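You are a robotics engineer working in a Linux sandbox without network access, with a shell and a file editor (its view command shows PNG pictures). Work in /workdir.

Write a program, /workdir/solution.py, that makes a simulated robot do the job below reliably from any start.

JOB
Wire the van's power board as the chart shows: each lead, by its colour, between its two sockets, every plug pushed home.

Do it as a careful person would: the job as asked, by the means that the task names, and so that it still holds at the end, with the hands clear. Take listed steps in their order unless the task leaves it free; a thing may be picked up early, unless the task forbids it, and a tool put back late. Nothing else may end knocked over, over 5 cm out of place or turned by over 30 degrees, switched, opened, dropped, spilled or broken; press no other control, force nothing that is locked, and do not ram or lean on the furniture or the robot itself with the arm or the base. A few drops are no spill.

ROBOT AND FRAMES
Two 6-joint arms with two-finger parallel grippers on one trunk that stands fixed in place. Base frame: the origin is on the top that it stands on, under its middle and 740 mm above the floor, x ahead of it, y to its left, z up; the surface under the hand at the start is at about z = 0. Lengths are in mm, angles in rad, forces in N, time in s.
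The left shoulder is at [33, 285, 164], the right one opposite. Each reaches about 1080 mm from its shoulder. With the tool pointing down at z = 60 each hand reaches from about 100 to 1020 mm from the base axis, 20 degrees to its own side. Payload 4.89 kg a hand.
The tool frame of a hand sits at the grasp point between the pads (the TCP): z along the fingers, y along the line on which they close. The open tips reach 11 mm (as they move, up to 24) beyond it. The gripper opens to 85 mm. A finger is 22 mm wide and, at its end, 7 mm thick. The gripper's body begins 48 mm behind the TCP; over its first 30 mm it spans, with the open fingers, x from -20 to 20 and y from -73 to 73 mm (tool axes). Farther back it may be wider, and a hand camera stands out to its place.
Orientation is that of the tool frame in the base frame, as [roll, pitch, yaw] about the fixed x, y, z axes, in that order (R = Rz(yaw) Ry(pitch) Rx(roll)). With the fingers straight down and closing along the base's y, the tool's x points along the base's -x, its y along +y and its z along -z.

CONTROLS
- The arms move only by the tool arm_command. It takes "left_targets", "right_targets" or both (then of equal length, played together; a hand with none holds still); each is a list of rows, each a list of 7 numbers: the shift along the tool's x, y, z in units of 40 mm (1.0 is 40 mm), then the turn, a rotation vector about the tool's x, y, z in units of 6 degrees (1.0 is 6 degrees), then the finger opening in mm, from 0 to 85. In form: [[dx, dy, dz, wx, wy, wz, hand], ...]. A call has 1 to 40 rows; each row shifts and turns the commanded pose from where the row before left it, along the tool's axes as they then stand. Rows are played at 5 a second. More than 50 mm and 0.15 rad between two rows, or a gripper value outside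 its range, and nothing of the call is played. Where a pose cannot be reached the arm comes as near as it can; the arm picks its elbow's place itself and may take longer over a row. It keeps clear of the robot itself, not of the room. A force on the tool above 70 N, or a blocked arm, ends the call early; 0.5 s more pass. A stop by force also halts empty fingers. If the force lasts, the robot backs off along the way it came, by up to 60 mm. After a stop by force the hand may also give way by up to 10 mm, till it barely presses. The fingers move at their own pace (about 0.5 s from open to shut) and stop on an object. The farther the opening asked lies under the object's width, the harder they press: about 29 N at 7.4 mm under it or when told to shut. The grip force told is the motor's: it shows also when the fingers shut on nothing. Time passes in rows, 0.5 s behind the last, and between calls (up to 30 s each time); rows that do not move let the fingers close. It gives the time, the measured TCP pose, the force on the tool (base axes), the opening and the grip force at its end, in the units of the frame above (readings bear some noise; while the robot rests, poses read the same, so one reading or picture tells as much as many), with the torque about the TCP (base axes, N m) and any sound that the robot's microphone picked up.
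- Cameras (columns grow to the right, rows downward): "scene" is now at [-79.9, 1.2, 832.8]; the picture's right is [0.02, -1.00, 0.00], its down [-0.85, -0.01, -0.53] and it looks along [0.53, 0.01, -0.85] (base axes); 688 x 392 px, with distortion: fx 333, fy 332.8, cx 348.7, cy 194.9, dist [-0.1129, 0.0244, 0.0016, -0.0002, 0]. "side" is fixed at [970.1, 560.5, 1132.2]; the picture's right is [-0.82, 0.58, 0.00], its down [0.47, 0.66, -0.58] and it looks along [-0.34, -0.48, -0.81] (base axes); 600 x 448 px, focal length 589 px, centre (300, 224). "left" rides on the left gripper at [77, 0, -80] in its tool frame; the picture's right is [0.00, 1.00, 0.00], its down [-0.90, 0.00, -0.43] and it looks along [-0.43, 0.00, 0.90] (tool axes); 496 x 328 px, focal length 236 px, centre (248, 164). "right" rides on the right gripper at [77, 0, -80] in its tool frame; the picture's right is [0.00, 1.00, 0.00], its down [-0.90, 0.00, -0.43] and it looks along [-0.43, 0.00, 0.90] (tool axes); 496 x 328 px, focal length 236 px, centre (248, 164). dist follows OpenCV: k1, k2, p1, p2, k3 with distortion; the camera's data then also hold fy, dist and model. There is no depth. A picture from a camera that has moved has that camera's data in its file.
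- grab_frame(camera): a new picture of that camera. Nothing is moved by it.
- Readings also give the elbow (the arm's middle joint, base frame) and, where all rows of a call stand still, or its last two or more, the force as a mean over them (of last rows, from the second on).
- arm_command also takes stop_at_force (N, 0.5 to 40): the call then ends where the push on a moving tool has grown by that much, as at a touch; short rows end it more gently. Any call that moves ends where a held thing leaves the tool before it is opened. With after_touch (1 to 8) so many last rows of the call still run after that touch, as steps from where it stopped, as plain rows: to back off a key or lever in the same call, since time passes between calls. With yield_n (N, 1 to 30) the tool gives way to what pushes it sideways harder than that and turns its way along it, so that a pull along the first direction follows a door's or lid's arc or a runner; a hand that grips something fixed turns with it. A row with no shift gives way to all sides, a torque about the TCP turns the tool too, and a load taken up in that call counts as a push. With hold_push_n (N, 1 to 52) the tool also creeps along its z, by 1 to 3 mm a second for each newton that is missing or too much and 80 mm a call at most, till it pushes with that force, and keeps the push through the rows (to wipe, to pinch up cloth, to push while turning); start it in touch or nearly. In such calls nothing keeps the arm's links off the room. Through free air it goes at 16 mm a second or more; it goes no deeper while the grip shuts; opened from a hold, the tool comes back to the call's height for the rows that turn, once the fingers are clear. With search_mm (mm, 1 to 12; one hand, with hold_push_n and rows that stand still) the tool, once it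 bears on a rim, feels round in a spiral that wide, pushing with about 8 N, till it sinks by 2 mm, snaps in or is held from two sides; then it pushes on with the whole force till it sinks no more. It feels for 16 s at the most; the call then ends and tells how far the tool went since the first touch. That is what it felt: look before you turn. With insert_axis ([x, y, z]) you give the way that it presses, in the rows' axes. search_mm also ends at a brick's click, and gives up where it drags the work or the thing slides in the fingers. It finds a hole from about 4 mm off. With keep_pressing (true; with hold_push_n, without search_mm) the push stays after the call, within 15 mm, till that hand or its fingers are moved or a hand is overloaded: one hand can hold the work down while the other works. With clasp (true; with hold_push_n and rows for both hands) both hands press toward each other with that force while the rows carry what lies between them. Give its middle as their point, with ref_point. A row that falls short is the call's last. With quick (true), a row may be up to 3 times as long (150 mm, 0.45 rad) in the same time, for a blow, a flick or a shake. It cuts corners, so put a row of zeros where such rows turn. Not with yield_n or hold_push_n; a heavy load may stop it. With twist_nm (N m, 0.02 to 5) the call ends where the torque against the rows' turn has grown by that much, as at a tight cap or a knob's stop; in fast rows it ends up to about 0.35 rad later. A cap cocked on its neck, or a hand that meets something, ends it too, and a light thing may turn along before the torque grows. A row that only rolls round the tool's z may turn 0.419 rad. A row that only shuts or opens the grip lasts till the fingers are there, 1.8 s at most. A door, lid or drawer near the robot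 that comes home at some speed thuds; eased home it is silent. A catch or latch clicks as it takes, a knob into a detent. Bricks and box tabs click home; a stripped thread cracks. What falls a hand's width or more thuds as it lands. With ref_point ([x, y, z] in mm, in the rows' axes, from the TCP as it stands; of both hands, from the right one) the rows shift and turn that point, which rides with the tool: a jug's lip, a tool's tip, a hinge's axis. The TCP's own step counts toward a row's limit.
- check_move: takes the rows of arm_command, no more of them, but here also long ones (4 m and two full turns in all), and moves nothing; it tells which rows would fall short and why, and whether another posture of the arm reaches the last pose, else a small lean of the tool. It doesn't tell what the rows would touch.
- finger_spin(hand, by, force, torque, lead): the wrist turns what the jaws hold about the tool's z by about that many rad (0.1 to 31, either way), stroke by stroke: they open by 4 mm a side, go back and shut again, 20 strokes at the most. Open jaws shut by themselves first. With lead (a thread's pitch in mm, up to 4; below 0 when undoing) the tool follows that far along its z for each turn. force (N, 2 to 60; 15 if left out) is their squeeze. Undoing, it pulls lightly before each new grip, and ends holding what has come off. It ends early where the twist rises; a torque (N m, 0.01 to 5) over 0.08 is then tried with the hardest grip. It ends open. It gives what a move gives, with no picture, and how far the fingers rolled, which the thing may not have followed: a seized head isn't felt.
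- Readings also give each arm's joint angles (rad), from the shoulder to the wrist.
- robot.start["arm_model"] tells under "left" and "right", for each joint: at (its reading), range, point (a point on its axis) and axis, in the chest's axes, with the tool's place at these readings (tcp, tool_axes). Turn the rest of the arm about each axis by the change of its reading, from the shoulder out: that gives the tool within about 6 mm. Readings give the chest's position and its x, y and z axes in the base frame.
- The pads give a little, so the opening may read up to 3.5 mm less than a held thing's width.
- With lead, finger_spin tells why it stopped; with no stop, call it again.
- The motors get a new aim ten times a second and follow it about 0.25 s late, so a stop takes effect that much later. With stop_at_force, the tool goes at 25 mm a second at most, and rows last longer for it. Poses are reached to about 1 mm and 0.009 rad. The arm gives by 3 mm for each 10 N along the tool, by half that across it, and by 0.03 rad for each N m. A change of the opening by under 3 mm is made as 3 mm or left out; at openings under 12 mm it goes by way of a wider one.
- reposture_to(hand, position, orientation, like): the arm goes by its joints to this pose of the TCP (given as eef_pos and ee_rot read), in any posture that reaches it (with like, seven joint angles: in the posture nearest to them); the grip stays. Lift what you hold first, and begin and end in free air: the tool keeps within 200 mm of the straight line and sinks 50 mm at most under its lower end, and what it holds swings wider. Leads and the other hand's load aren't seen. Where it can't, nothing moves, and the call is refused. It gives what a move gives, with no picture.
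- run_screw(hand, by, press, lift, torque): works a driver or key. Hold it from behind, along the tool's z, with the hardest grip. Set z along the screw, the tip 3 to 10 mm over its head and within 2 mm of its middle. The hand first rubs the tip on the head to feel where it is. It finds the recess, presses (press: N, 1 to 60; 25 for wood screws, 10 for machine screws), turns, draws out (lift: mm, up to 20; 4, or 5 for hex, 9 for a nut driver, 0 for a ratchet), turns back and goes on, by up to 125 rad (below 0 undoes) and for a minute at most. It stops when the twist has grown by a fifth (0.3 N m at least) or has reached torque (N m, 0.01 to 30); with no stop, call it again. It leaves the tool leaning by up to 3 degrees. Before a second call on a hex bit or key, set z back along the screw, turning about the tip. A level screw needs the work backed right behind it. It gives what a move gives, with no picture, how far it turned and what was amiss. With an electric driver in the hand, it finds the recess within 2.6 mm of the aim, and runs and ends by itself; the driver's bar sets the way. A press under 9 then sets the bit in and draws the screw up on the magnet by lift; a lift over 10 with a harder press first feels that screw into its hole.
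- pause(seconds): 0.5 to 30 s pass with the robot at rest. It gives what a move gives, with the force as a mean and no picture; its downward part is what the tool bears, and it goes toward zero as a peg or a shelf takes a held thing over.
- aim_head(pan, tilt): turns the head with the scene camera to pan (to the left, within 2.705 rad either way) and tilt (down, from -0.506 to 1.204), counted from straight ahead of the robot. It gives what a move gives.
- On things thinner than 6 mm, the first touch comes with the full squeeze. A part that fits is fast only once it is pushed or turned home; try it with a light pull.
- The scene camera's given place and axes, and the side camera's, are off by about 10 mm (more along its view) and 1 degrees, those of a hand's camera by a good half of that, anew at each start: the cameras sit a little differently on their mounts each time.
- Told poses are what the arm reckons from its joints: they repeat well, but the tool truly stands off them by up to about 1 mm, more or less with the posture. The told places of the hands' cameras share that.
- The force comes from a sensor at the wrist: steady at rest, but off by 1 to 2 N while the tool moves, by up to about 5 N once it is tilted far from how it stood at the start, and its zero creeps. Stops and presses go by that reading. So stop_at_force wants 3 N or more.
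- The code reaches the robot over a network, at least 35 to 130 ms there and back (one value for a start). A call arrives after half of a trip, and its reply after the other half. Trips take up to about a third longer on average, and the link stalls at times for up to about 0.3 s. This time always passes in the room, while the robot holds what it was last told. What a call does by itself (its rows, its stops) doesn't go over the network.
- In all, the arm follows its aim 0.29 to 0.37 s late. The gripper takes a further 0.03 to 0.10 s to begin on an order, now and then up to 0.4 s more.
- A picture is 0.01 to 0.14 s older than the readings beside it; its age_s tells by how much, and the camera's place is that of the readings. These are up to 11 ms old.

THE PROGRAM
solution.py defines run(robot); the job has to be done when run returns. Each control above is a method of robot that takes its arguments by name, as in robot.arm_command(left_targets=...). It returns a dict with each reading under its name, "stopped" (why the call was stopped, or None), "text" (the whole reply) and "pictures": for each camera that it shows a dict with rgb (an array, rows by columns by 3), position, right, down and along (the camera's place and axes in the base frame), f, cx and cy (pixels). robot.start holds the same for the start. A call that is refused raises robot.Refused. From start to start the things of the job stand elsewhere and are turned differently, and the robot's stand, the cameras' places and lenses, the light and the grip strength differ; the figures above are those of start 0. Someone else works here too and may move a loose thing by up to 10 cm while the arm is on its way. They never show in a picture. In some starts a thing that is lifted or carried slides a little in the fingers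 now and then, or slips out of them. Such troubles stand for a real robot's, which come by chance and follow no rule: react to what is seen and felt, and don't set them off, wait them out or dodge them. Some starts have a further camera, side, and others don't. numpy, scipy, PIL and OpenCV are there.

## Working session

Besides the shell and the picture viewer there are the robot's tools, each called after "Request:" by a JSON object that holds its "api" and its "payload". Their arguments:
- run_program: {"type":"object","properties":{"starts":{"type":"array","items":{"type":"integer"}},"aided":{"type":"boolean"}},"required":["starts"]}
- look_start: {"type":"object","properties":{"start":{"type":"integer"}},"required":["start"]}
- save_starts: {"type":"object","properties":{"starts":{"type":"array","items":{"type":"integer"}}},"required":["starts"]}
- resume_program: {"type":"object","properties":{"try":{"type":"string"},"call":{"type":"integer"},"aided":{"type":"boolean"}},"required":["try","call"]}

Start 0 reads:
time: 0.0
left_eef_pos: [528.2, 188.6, 345.2]
left_ee_rot: [3.141, 0.0, -3.141]
left_ft_force: [0.0, 0.0, 0.0]
left_wrist_torque: [0.0, 0.0, 0.0]
left_gripper_width: 85.0
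left_gripper_force: 0.1
left_joint angles: [0.201, 0.031, 0.0, 1.543, 1.574, 1.571, 0.201]
left_elbow: [71.2, 411.0, 589.0]
right_eef_pos: [600.4, -297.6, 250.9]
right_ee_rot: [3.141, 0.0, -3.14]
right_ft_force: [0.0, 0.0, 0.0]
right_wrist_torque: [0.0, 0.0, 0.0]
right_gripper_width: 85.0
right_gripper_force: 0.1
right_joint angles: [-0.023, 0.133, 0.0, 1.676, 1.808, 1.569, -0.024]
right_elbow: [116.8, -414.0, 585.0]
chest position: [-0.1, -0.2, 164.0]
chest axes: [[1.0, 0.0004, 0.0], [-0.0004, 1.0, 0.0], [0.0, 0.0, 1.0]]
head pan, tilt: [0.016, 1.009]
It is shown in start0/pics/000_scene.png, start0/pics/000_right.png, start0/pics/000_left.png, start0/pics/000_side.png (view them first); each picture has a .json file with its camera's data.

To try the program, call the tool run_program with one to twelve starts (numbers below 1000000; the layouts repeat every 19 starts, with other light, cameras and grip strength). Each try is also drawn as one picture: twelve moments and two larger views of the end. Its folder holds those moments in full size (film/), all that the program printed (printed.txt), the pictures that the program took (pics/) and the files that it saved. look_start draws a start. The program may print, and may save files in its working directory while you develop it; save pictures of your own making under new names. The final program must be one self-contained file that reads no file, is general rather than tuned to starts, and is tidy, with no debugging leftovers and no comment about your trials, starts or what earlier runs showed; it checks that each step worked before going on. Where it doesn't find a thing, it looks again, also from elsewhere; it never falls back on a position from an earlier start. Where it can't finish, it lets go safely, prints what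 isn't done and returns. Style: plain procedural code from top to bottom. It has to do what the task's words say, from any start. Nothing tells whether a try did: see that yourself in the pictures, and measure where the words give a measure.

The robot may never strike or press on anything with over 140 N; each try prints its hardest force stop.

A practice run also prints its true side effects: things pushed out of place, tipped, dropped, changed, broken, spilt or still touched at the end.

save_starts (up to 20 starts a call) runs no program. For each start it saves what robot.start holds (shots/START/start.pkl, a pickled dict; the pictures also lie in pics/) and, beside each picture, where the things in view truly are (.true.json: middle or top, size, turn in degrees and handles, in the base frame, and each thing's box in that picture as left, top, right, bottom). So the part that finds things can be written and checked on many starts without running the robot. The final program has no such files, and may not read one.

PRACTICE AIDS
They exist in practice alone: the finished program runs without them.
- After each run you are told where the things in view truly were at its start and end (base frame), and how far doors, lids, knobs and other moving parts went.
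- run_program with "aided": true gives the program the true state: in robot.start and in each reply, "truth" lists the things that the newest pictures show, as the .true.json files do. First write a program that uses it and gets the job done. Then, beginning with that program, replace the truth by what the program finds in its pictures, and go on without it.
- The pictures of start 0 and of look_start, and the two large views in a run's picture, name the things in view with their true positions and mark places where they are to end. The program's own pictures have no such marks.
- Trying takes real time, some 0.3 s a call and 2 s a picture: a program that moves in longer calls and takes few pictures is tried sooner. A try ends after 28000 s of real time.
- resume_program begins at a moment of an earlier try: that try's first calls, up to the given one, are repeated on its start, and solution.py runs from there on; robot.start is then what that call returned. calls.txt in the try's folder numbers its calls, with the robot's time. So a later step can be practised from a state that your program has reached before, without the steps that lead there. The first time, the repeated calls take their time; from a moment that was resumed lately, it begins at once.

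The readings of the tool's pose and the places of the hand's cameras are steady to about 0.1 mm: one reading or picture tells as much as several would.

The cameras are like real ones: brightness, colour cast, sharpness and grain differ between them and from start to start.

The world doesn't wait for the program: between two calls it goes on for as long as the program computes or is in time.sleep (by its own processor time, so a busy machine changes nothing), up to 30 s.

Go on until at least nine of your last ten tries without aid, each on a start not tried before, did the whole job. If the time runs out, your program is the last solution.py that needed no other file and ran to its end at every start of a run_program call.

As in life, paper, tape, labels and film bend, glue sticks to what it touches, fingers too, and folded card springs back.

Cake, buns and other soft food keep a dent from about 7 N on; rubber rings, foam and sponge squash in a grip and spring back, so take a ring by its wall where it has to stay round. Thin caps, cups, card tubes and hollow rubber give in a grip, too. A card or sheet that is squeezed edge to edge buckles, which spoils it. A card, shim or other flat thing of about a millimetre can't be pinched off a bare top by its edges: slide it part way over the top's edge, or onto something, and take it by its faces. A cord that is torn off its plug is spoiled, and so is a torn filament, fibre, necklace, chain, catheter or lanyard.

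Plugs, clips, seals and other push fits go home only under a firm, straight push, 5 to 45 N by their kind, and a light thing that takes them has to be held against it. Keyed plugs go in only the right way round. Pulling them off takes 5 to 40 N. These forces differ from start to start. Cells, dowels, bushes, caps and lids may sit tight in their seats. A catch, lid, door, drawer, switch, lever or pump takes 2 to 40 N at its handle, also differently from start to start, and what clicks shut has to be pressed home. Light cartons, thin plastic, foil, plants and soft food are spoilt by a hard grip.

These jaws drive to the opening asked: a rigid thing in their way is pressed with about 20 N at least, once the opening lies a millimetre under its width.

```bash
cd /workdir; ls -laR . | head -50; cat start0/pics/*.json; nproc; free -g
```

```text
.:
total 16
drwxr-xr-x  4 agent agent 4096 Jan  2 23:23 .
drwxr-xr-x 22 root  root  4096 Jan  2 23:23 ..
drwxr-xr-x  2 agent agent 4096 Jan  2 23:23 pics
drwxr-xr-x  3 agent agent 4096 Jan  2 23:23 start0

./pics:
total 8
drwxr-xr-x 2 agent agent 4096 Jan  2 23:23 .
drwxr-xr-x 4 agent agent 4096 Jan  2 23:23 ..

./start0:
total 12
drwxr-xr-x 3 agent agent 4096 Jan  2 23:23 .
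drwxr-xr-x 4 agent agent 4096 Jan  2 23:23 ..
drwxr-xr-x 2 agent agent 4096 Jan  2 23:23 pics

./start0/pics:
total 1260
drwxr-xr-x 2 agent agent   4096 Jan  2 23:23 .
drwxr-xr-x 3 agent agent   4096 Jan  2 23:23 ..
-rw-r--r-- 1 agent agent    189 Jan  1  1970 000_left.json
-rw-r--r-- 1 agent agent 221881 Jan  1  1970 000_left.png
-rw-r--r-- 1 agent agent    192 Jan  1  1970 000_right.json
-rw-r--r-- 1 agent agent 207087 Jan  1  1970 000_right.png
-rw-r--r-- 1 agent agent    272 Jan  1  1970 000_scene.json
-rw-r--r-- 1 agent agent 355408 Jan  1  1970 000_scene.png
-rw-r--r-- 1 agent agent    195 Jan  1  1970 000_side.json
-rw-r--r-- 1 agent agent 472078 Jan  1  1970 000_side.png
{"position": [451.3, 189.0, 425.4], "right": [-0.0004, 1.0, 0.0005], "down": [0.9035, 0.0, 0.4285], "along": [0.4285, 0.0006, -0.9035], "f": 236.4, "cx": 248.0, "cy": 164.0, "age_s": 0.044}{"position": [523.1, -297.8, 331.2], "right": [-0.0015, 1.0, 0.001], "down": [0.9031, 0.0008, 0.4295], "along": [0.4295, 0.0015, -0.9031], "f": 236.4, "cx": 248.0, "cy": 164.0, "age_s": 0.038}{"position": [-79.9, 1.2, 832.8], "right": [0.0155, -0.9999, 0.0], "down": [-0.8458, -0.0132, -0.5333], "along": [0.5332, 0.0083, -0.8459], "f": 333.0, "cx": 348.7, "cy": 194.9, "fy": 332.8, "dist": [-0.1129, 0.0244, 0.0016, -0.0002, 0], "model": "radial", "age_s": 0.018}{"position": [970.1, 560.5, 1132.2], "right": [-0.8167, 0.5771, 0.0], "down": [0.4683, 0.6626, -0.5845], "along": [-0.3373, -0.4773, -0.8114], "f": 589.1, "cx": 300.0, "cy": 224.0, "age_s": 0.07}2
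               total        used        free      shared  buff/cache   available
Mem:               3           0           3           0           0           3
Swap:              0           0           0
```

View /workdir/start0/pics/000_scene.png

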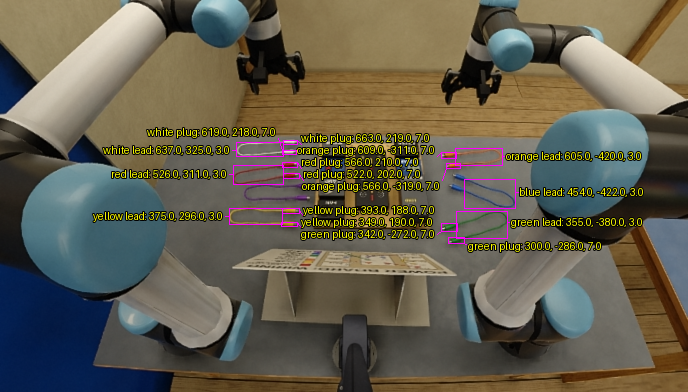

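View /workdir/start0/pics/000_right.png

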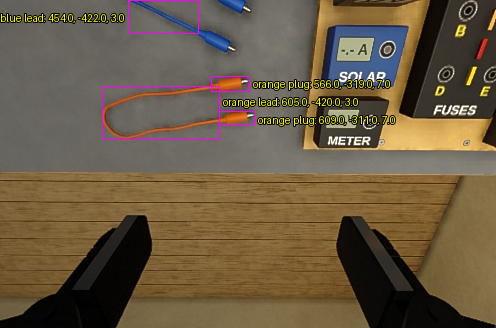

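View /workdir/start0/pics/000_left.png

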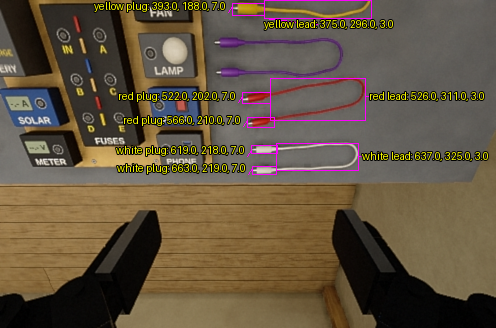

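View /workdir/start0/pics/000_side.png

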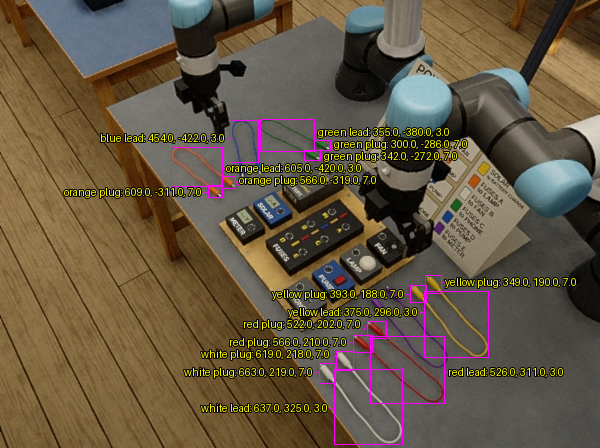

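Request:
{"api": "save_starts", "payload": {"starts": [0,1,2,3,4,5,6,7,8,9,10,11,12,13,14,15,16,17,18]}}

```text
shots/0: start.pkl, pics/000_scene.true.json, pics/000_right.true.json, pics/000_left.true.json, pics/000_side.true.json
shots/1: start.pkl, pics/000_scene.true.json, pics/000_right.true.json, pics/000_left.true.json, pics/000_side.true.json
shots/2: start.pkl, pics/000_scene.true.json, pics/000_right.true.json, pics/000_left.true.json, pics/000_side.true.json
shots/3: start.pkl, pics/000_scene.true.json, pics/000_right.true.json, pics/000_left.true.json, pics/000_side.true.json
shots/4: start.pkl, pics/000_scene.true.json, pics/000_right.true.json, pics/000_left.true.json, pics/000_side.true.json
shots/5: start.pkl, pics/000_scene.true.json, pics/000_right.true.json, pics/000_left.true.json, pics/000_side.true.json
shots/6: start.pkl, pics/000_scene.true.json, pics/000_right.true.json, pics/000_left.true.json, pics/000_side.true.json
shots/7: start.pkl, pics/000_scene.true.json, pics/000_right.true.json, pics/000_left.true.json, pics/000_side.true.json
shots/8: start.pkl, pics/000_scene.true.json, pics/000_right.true.json, pics/000_left.true.json, pics/000_side.true.json
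shots/9: start.pkl, pics/000_scene.true.json, pics/000_right.true.json, pics/000_left.true.json, pics/000_side.true.json
shots/10: start.pkl, pics/000_scene.true.json, pics/000_right.true.json, pics/000_left.true.json, pics/000_side.true.json
shots/11: start.pkl, pics/000_scene.true.json, pics/000_right.true.json, pics/000_left.true.json, pics/000_side.true.json
shots/12: start.pkl, pics/000_scene.true.json, pics/000_right.true.json, pics/000_left.true.json, pics/000_side.true.json
shots/13: start.pkl, pics/000_scene.true.json, pics/000_right.true.json, pics/000_left.true.json, pics/000_side.true.json
shots/14: start.pkl, pics/000_scene.true.json, pics/000_right.true.json, pics/000_left.true.json, pics/000_side.true.json
shots/15: start.pkl, pics/000_scene.true.json, pics/000_right.true.json, pics/000_left.true.json, pics/000_side.true.json
shots/16: start.pkl, pics/000_scene.true.json, pics/000_right.true.json, pics/000_left.true.json, pics/000_side.true.json
shots/17: start.pkl, pics/000_scene.true.json, pics/000_right.true.json, pics/000_left.true.json, pics/000_side.true.json
shots/18: start.pkl, pics/000_scene.true.json, pics/000_right.true.json, pics/000_left.true.json, pics/000_side.true.json
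```

Request:
{"api": "look_start", "payload": {"start": 1}}

```text
time: 0.0
left_eef_pos: [582.7, 115.6, 289.4]
left_ee_rot: [3.142, 0.0, 3.141]
left_ft_force: [0.0, 0.0, 0.0]
left_wrist_torque: [0.0, 0.0, 0.0]
left_gripper_width: 85.3
left_gripper_force: 0.1
left_joint angles: [0.304, 0.239, 0.0, 1.449, 1.688, 1.571, 0.304]
left_elbow: [154.1, 383.1, 577.1]
right_eef_pos: [505.8, -242.6, 248.1]
right_ee_rot: [-3.142, 0.0, 3.141]
right_ft_force: [0.0, 0.0, 0.0]
right_wrist_torque: [0.0, 0.0, 0.0]
right_gripper_width: 85.3
right_gripper_force: 0.1
right_joint angles: [0.096, -0.044, 0.0, 1.869, 1.826, 1.571, 0.096]
right_elbow: [41.1, -414.7, 589.1]
chest position: [0.1, 0.0, 163.9]
chest axes: [[1.0, 0.0, 0.0], [0.0, 1.0, 0.0], [0.0, 0.0, 1.0]]
head pan, tilt: [-0.119, 0.988]
pictures: runs/002_start1/pics/000_scene.png, runs/002_start1/pics/000_right.png, runs/002_start1/pics/000_left.png, runs/002_start1/pics/000_side.png
```

```bash
cd /workdir; cat shots/0/pics/000_scene.true.json; echo; cat shots/0/pics/000_side.true.json; echo; python3 -c "
import pickle
d=pickle.load(open('shots/0/start.pkl','rb'))
for k,v in d.items():
    if k=='pictures':
        for c,p in v.items(): print(c,{a:(b if a!='rgb' else b.shape) for a,b in p.items()})
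    else: print(k,v)
"; python3 -c "import cv2,scipy,PIL,numpy;print(cv2.__version__,scipy.__version__,PIL.__version__,numpy.__version__)"; pip list 2>/dev/null; fc-list | head
```

```text
{"time_s": 0.0, "things": [{"name": "red lead", "centre": [526.0, 311.0, 3.0], "corners": [[499.0, 380.0, 2.0], [519.0, 224.0, 7.0], [562.0, 232.0, 7.0], [528.0, 384.0, 2.0]], "top_z": 7.0, "box": [233, 165, 283, 184]}, {"name": "red plug", "centre": [566.0, 210.0, 7.0], "size": [14.0, 14.0, 48.0], "yaw": 9.0, "tilt": 90, "foot_top_z": [0.0, 14.0], "box": [282, 162, 297, 167]}, {"name": "red plug", "centre": [522.0, 202.0, 7.0], "size": [14.0, 14.0, 48.0], "yaw": -169.0, "tilt": 90, "foot_top_z": [0.0, 14.0], "box": [283, 173, 299, 178]}, {"name": "yellow lead", "centre": [375.0, 296.0, 3.0], "corners": [[360.0, 365.0, 2.0], [350.0, 212.0, 7.0], [394.0, 211.0, 7.0], [392.0, 366.0, 2.0]], "top_z": 7.0, "box": [229, 208, 282, 224]}, {"name": "yellow plug", "centre": [393.0, 188.0, 7.0], "size": [14.0, 14.0, 48.0], "yaw": 178.0, "tilt": 90, "foot_top_z": [0.0, 14.0], "box": [282, 208, 299, 213]}, {"name": "yellow plug", "centre": [349.0, 190.0, 7.0], "size": [14.0, 14.0, 48.0], "yaw": -3.0, "tilt": 90, "foot_top_z": [0.0, 14.0], "box": [281, 222, 297, 226]}, {"name": "orange lead", "centre": [605.0, -420.0, 3.0], "corners": [[569.0, -341.0, 7.0], [604.0, -491.0, 2.0], [637.0, -480.0, 2.0], [613.0, -333.0, 7.0]], "top_z": 7.0, "box": [455, 148, 502, 165]}, {"name": "orange plug", "centre": [609.0, -311.0, 7.0], "size": [14.0, 14.0, 48.0], "yaw": -170.0, "tilt": 90, "foot_top_z": [0.0, 14.0], "box": [441, 152, 456, 158]}, {"name": "orange plug", "centre": [566.0, -319.0, 7.0], "size": [14.0, 14.0, 48.0], "yaw": 9.0, "tilt": 90, "foot_top_z": [0.0, 14.0], "box": [446, 163, 460, 168]}, {"name":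 "white lead", "centre": [637.0, 325.0, 3.0], "corners": [[615.0, 389.0, 2.0], [618.0, 240.0, 7.0], [662.0, 241.0, 7.0], [652.0, 392.0, 2.0]], "top_z": 7.0, "box": [236, 142, 283, 156]}, {"name": "white plug", "centre": [663.0, 219.0, 7.0], "size": [14.0, 14.0, 48.0], "yaw": 1.0, "tilt": 90, "foot_top_z": [0.0, 14.0], "box": [283, 140, 297, 144]}, {"name": "white plug", "centre": [619.0, 218.0, 7.0], "size": [14.0, 14.0, 48.0], "yaw": -176.0, "tilt": 90, "foot_top_z": [0.0, 14.0], "box": [282, 150, 296, 154]}, {"name": "green lead", "centre": [355.0, -380.0, 3.0], "corners": [[307.0, -307.0, 7.0], [363.0, -451.0, 2.0], [393.0, -439.0, 2.0], [349.0, -293.0, 7.0]], "top_z": 7.0, "box": [456, 211, 507, 238]}, {"name": "green plug", "centre": [342.0, -272.0, 7.0], "size": [14.0, 14.0, 48.0], "yaw": 18.0, "tilt": 90, "foot_top_z": [0.0, 14.0], "box": [441, 223, 457, 231]}, {"name": "green plug", "centre": [300.0, -286.0, 7.0], "size": [14.0, 14.0, 48.0], "yaw": -160.0, "tilt": 90, "foot_top_z": [0.0, 14.0], "box": [448, 237, 464, 243]}, {"name": "blue lead", "centre": [454.0, -422.0, 3.0], "corners": [[415.0, -479.0, 2.0], [442.0, -490.0, 2.0], [509.0, -354.0, 7.0], [468.0, -336.0, 7.0]], "top_z": 7.0, "box": [464, 179, 515, 208]}]}
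{"time_s": 0.0, "things": [{"name": "red lead", "centre": [526.0, 311.0, 3.0], "corners": [[499.0, 380.0, 2.0], [519.0, 224.0, 7.0], [562.0, 232.0, 7.0], [528.0, 384.0, 2.0]], "top_z": 7.0, "box": [370, 336, 444, 403]}, {"name": "red plug", "centre": [566.0, 210.0, 7.0], "size": [14.0, 14.0, 48.0], "yaw": 9.0, "tilt": 90, "foot_top_z": [0.0, 14.0], "box": [353, 335, 372, 352]}, {"name": "red plug", "centre": [522.0, 202.0, 7.0], "size": [14.0, 14.0, 48.0], "yaw": -169.0, "tilt": 90, "foot_top_z": [0.0, 14.0], "box": [367, 321, 386, 338]}, {"name": "yellow lead", "centre": [375.0, 296.0, 3.0], "corners": [[360.0, 365.0, 2.0], [350.0, 212.0, 7.0], [394.0, 211.0, 7.0], [392.0, 366.0, 2.0]], "top_z": 7.0, "box": [424, 291, 488, 357]}, {"name": "yellow plug", "centre": [393.0, 188.0, 7.0], "size": [14.0, 14.0, 48.0], "yaw": 178.0, "tilt": 90, "foot_top_z": [0.0, 14.0], "box": [410, 285, 426, 302]}, {"name": "yellow plug", "centre": [349.0, 190.0, 7.0], "size": [14.0, 14.0, 48.0], "yaw": -3.0, "tilt": 90, "foot_top_z": [0.0, 14.0], "box": [425, 275, 441, 293]}, {"name": "orange lead", "centre": [605.0, -420.0, 3.0], "corners": [[569.0, -341.0, 7.0], [604.0, -491.0, 2.0], [637.0, -480.0, 2.0], [613.0, -333.0, 7.0]], "top_z": 7.0, "box": [171, 147, 222, 186]}, {"name": "orange plug", "centre": [609.0, -311.0, 7.0], "size": [14.0, 14.0, 48.0], "yaw": -170.0, "tilt": 90, "foot_top_z": [0.0, 14.0], "box": [208, 185, 222, 197]}, {"name": "orange plug", "centre": [566.0, -319.0, 7.0], "size": [14.0, 14.0, 48.0], "yaw": 9.0, "tilt": 90, "foot_top_z": [0.0, 14.0], "box": [221, 176, 235, 188]}, {"name": "white lead", "centre": [637.0, 325.0, 3.0], "corners": [[615.0, 389.0, 2.0], [618.0, 240.0, 7.0], [662.0, 241.0, 7.0], [652.0, 392.0, 2.0]], "top_z": 7.0, "box": [334, 369, 402, 444]},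 {"name": "white plug", "centre": [663.0, 219.0, 7.0], "size": [14.0, 14.0, 48.0], "yaw": 1.0, "tilt": 90, "foot_top_z": [0.0, 14.0], "box": [319, 363, 335, 383]}, {"name": "white plug", "centre": [619.0, 218.0, 7.0], "size": [14.0, 14.0, 48.0], "yaw": -176.0, "tilt": 90, "foot_top_z": [0.0, 14.0], "box": [336, 351, 353, 370]}, {"name": "green lead", "centre": [355.0, -380.0, 3.0], "corners": [[307.0, -307.0, 7.0], [363.0, -451.0, 2.0], [393.0, -439.0, 2.0], [349.0, -293.0, 7.0]], "top_z": 7.0, "box": [260, 119, 314, 151]}, {"name": "green plug", "centre": [342.0, -272.0, 7.0], "size": [14.0, 14.0, 48.0], "yaw": 18.0, "tilt": 90, "foot_top_z": [0.0, 14.0], "box": [304, 150, 320, 160]}, {"name": "green plug", "centre": [300.0, -286.0, 7.0], "size": [14.0, 14.0, 48.0], "yaw": -160.0, "tilt": 90, "foot_top_z": [0.0, 14.0], "box": [314, 140, 330, 150]}, {"name": "blue lead", "centre": [454.0, -422.0, 3.0], "corners": [[415.0, -479.0, 2.0], [442.0, -490.0, 2.0], [509.0, -354.0, 7.0], [468.0, -336.0, 7.0]], "top_z": 7.0, "box": [231, 120, 258, 162]}]}
stopped None
text time: 0.0
left_eef_pos: [528.2, 188.6, 345.2]
left_ee_rot: [3.141, 0.0, -3.141]
left_ft_force: [0.0, 0.0, 0.0]
left_wrist_torque: [0.0, 0.0, 0.0]
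left_gripper_width: 85.0
left_gripper_force: 0.1
left_joint angles: [0.201, 0.031, 0.0, 1.543, 1.574, 1.571, 0.201]
left_elbow: [71.2, 411.0, 589.0]
right_eef_pos: [600.4, -297.6, 250.9]
right_ee_rot: [3.141, 0.0, -3.14]
right_ft_force: [0.0, 0.0, 0.0]
right_wrist_torque: [0.0, 0.0, 0.0]
right_gripper_width: 85.0
right_gripper_force: 0.1
right_joint angles: [-0.023, 0.133, 0.0, 1.676, 1.808, 1.569, -0.024]
right_elbow: [116.8, -414.0, 585.0]
chest position: [-0.1, -0.2, 164.0]
chest axes: [[1.0, 0.0004, 0.0], [-0.0004, 1.0, 0.0], [0.0, 0.0, 1.0]]
head pan, tilt: [0.016, 1.009]
time 0.0
left_eef_pos [528.2, 188.6, 345.2]
left_ee_rot [3.141, 0.0, -3.141]
left_ft_force [0.0, 0.0, 0.0]
left_wrist_torque [0.0, 0.0, 0.0]
left_gripper_width 85.0
left_gripper_force 0.1
left_joint angles [0.201, 0.031, 0.0, 1.543, 1.574, 1.571, 0.201]
left_elbow [71.2, 411.0, 589.0]
right_eef_pos [600.4, -297.6, 250.9]
right_ee_rot [3.141, 0.0, -3.14]
right_ft_force [0.0, 0.0, 0.0]
right_wrist_torque [0.0, 0.0, 0.0]
right_gripper_width 85.0
right_gripper_force 0.1
right_joint angles [-0.023, 0.133, 0.0, 1.676, 1.808, 1.569, -0.024]
right_elbow [116.8, -414.0, 585.0]
chest position [-0.1, -0.2, 164.0]
chest axes [[1.0, 0.0004, 0.0], [-0.0004, 1.0, 0.0], [0.0, 0.0, 1.0]]
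head pan, tilt [0.016, 1.009]
scene {'position': array([-79.9,   1.2, 832.8]), 'right': array([ 0.0155, -0.9999,  0.    ]), 'down': array([-0.8458, -0.0132, -0.5333]), 'along': array([ 0.5332,  0.0083, -0.8459]), 'f': 333.0, 'cx': 348.7, 'cy': 194.9, 'fy': 332.8, 'dist': array([-0.1129,  0.0244,  0.0016, -0.0002,  0.    ]), 'model': 'radial', 'age_s': 0.018, 'rgb': (392, 688, 3)}
right {'position': array([ 523.1, -297.8,  331.2]), 'right': array([-0.0015,  1.    ,  0.001 ]), 'down': array([9.031e-01, 8.000e-04, 4.295e-01]), 'along': array([ 0.4295,  0.0015, -0.9031]), 'f': 236.4, 'cx': 248.0, 'cy': 164.0, 'age_s': 0.038, 'rgb': (328, 496, 3)}
left {'position': array([451.3, 189. , 425.4]), 'right': array([-4.e-04,  1.e+00,  5.e-04]), 'down': array([0.9035, 0.    , 0.4285]), 'along': array([ 4.285e-01,  6.000e-04, -9.035e-01]), 'f': 236.4, 'cx': 248.0, 'cy': 164.0, 'age_s': 0.044, 'rgb': (328, 496, 3)}
side {'position': array([ 970.1,  560.5, 1132.2]), 'right': array([-0.8167,  0.5771,  0.    ]), 'down': array([ 0.4683,  0.6626, -0.5845]), 'along': array([-0.3373, -0.4773, -0.8114]), 'f': 589.1, 'cx': 300.0, 'cy': 224.0, 'age_s': 0.07, 'rgb': (448, 600, 3)}
arm_model {'left': {'at': [0.20001, 0.03107, 0.0, 1.54339, 1.57411, 1.5708, 0.20019], 'range': [[-2.96706, 2.96706], [-1.65806, 1.95477], [0.0, 0.0], [0.03491, 2.86234], [-1.15192, 4.76475], [-2.96706, 2.96706], [-3.05433, 3.05433]], 'point': [[60.0, 420.0, 0.0], [32.6, 284.7, 0.0], [32.6, 284.7, 0.0], [71.6, 410.5, 424.8], [455.7, 332.7, 423.3], [430.5, 208.2, 423.3], [528.5, 188.3, 323.3]], 'axis': [[0.0, 0.0, -1.0], [0.1986, 0.9801, 0.0], [0.0, 0.0, 0.0], [0.1986, 0.9801, 0.0], [-0.1986, -0.9801, 0.0], [0.9801, -0.1986, -0.0005], [0.0005, -0.0001, 1.0]], 'slides': [False, False, False, False, False, False, False], 'tcp':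 [528.4, 188.4, 181.3], 'tool_axes': [[-1.0, -0.0003, 0.0005], [-0.0003, 1.0, 0.0001], [-0.0005, 0.0001, -1.0]]}, 'right': {'at': [-0.02251, 0.13317, 0.0, 1.67517, 1.80868, 1.56992, -0.02391], 'range': [[-2.96706, 2.96706], [-1.65806, 1.95477], [0.0, 0.0], [0.03491, 2.86234], [-1.15192, 4.76475], [-2.96706, 2.96706], [-3.05433, 3.05433]], 'point': [[60.0, -420.0, 0.0], [63.1, -282.0, 0.0], [63.1, -282.0, 0.0], [116.5, -414.3, 421.3], [497.4, -422.9, 329.1], [500.3, -295.9, 329.1], [600.3, -298.1, 229.1]], 'axis': [[0.0, 0.0, 1.0], [0.0226, 0.9997, 0.0], [0.0, 0.0, 0.0], [0.0226, 0.9997, 0.0], [-0.0226, -0.9997, 0.0], [-0.9997, 0.0226, -0.0005], [0.0005, 0.0009, -1.0]], 'slides': [False, False, False, False, False, False, False], 'tcp': [600.4, -298.0, 87.1], 'tool_axes': [[-1.0, -0.0013, -0.0005], [-0.0013, 1.0, 0.0009], [0.0005, 0.0009, -1.0]]}}
4.12.0 1.16.1 12.3.0 2.3.5bash: fc-list: command not found
```

```bash
cd /workdir; mkdir -p v; cat > mont.py <<'E'
import pickle,cv2,numpy as np,sys
def mont(ims,n):
    h=max(i.shape[0] for i in ims);w=max(i.shape[1] for i in ims)
    r=(len(ims)+n-1)//n
    o=np.zeros((r*h,n*w,3),np.uint8)
    for k,i in enumerate(ims): o[k//n*h:k//n*h+i.shape[0],k%n*w:k%n*w+i.shape[1]]=i
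    return o
if __name__=='__main__':
  for cam in ['scene','side']:
    ims=[]
    for s in range(19):
        d=pickle.load(open(f'shots/{s}/start.pkl','rb'))
        im=d['pictures'][cam]['rgb'][:,:,::-1].copy()
        cv2.putText(im,str(s),(5,20),0,0.7,(0,255,255),2)
        ims.append(im)
    for k in range(0,19,6): cv2.imwrite(f'v/{cam}{k}.png',mont(ims[k:k+6],3 if cam=='side' else 2))
E
python3 mont.py
```

```text
(no output)
```

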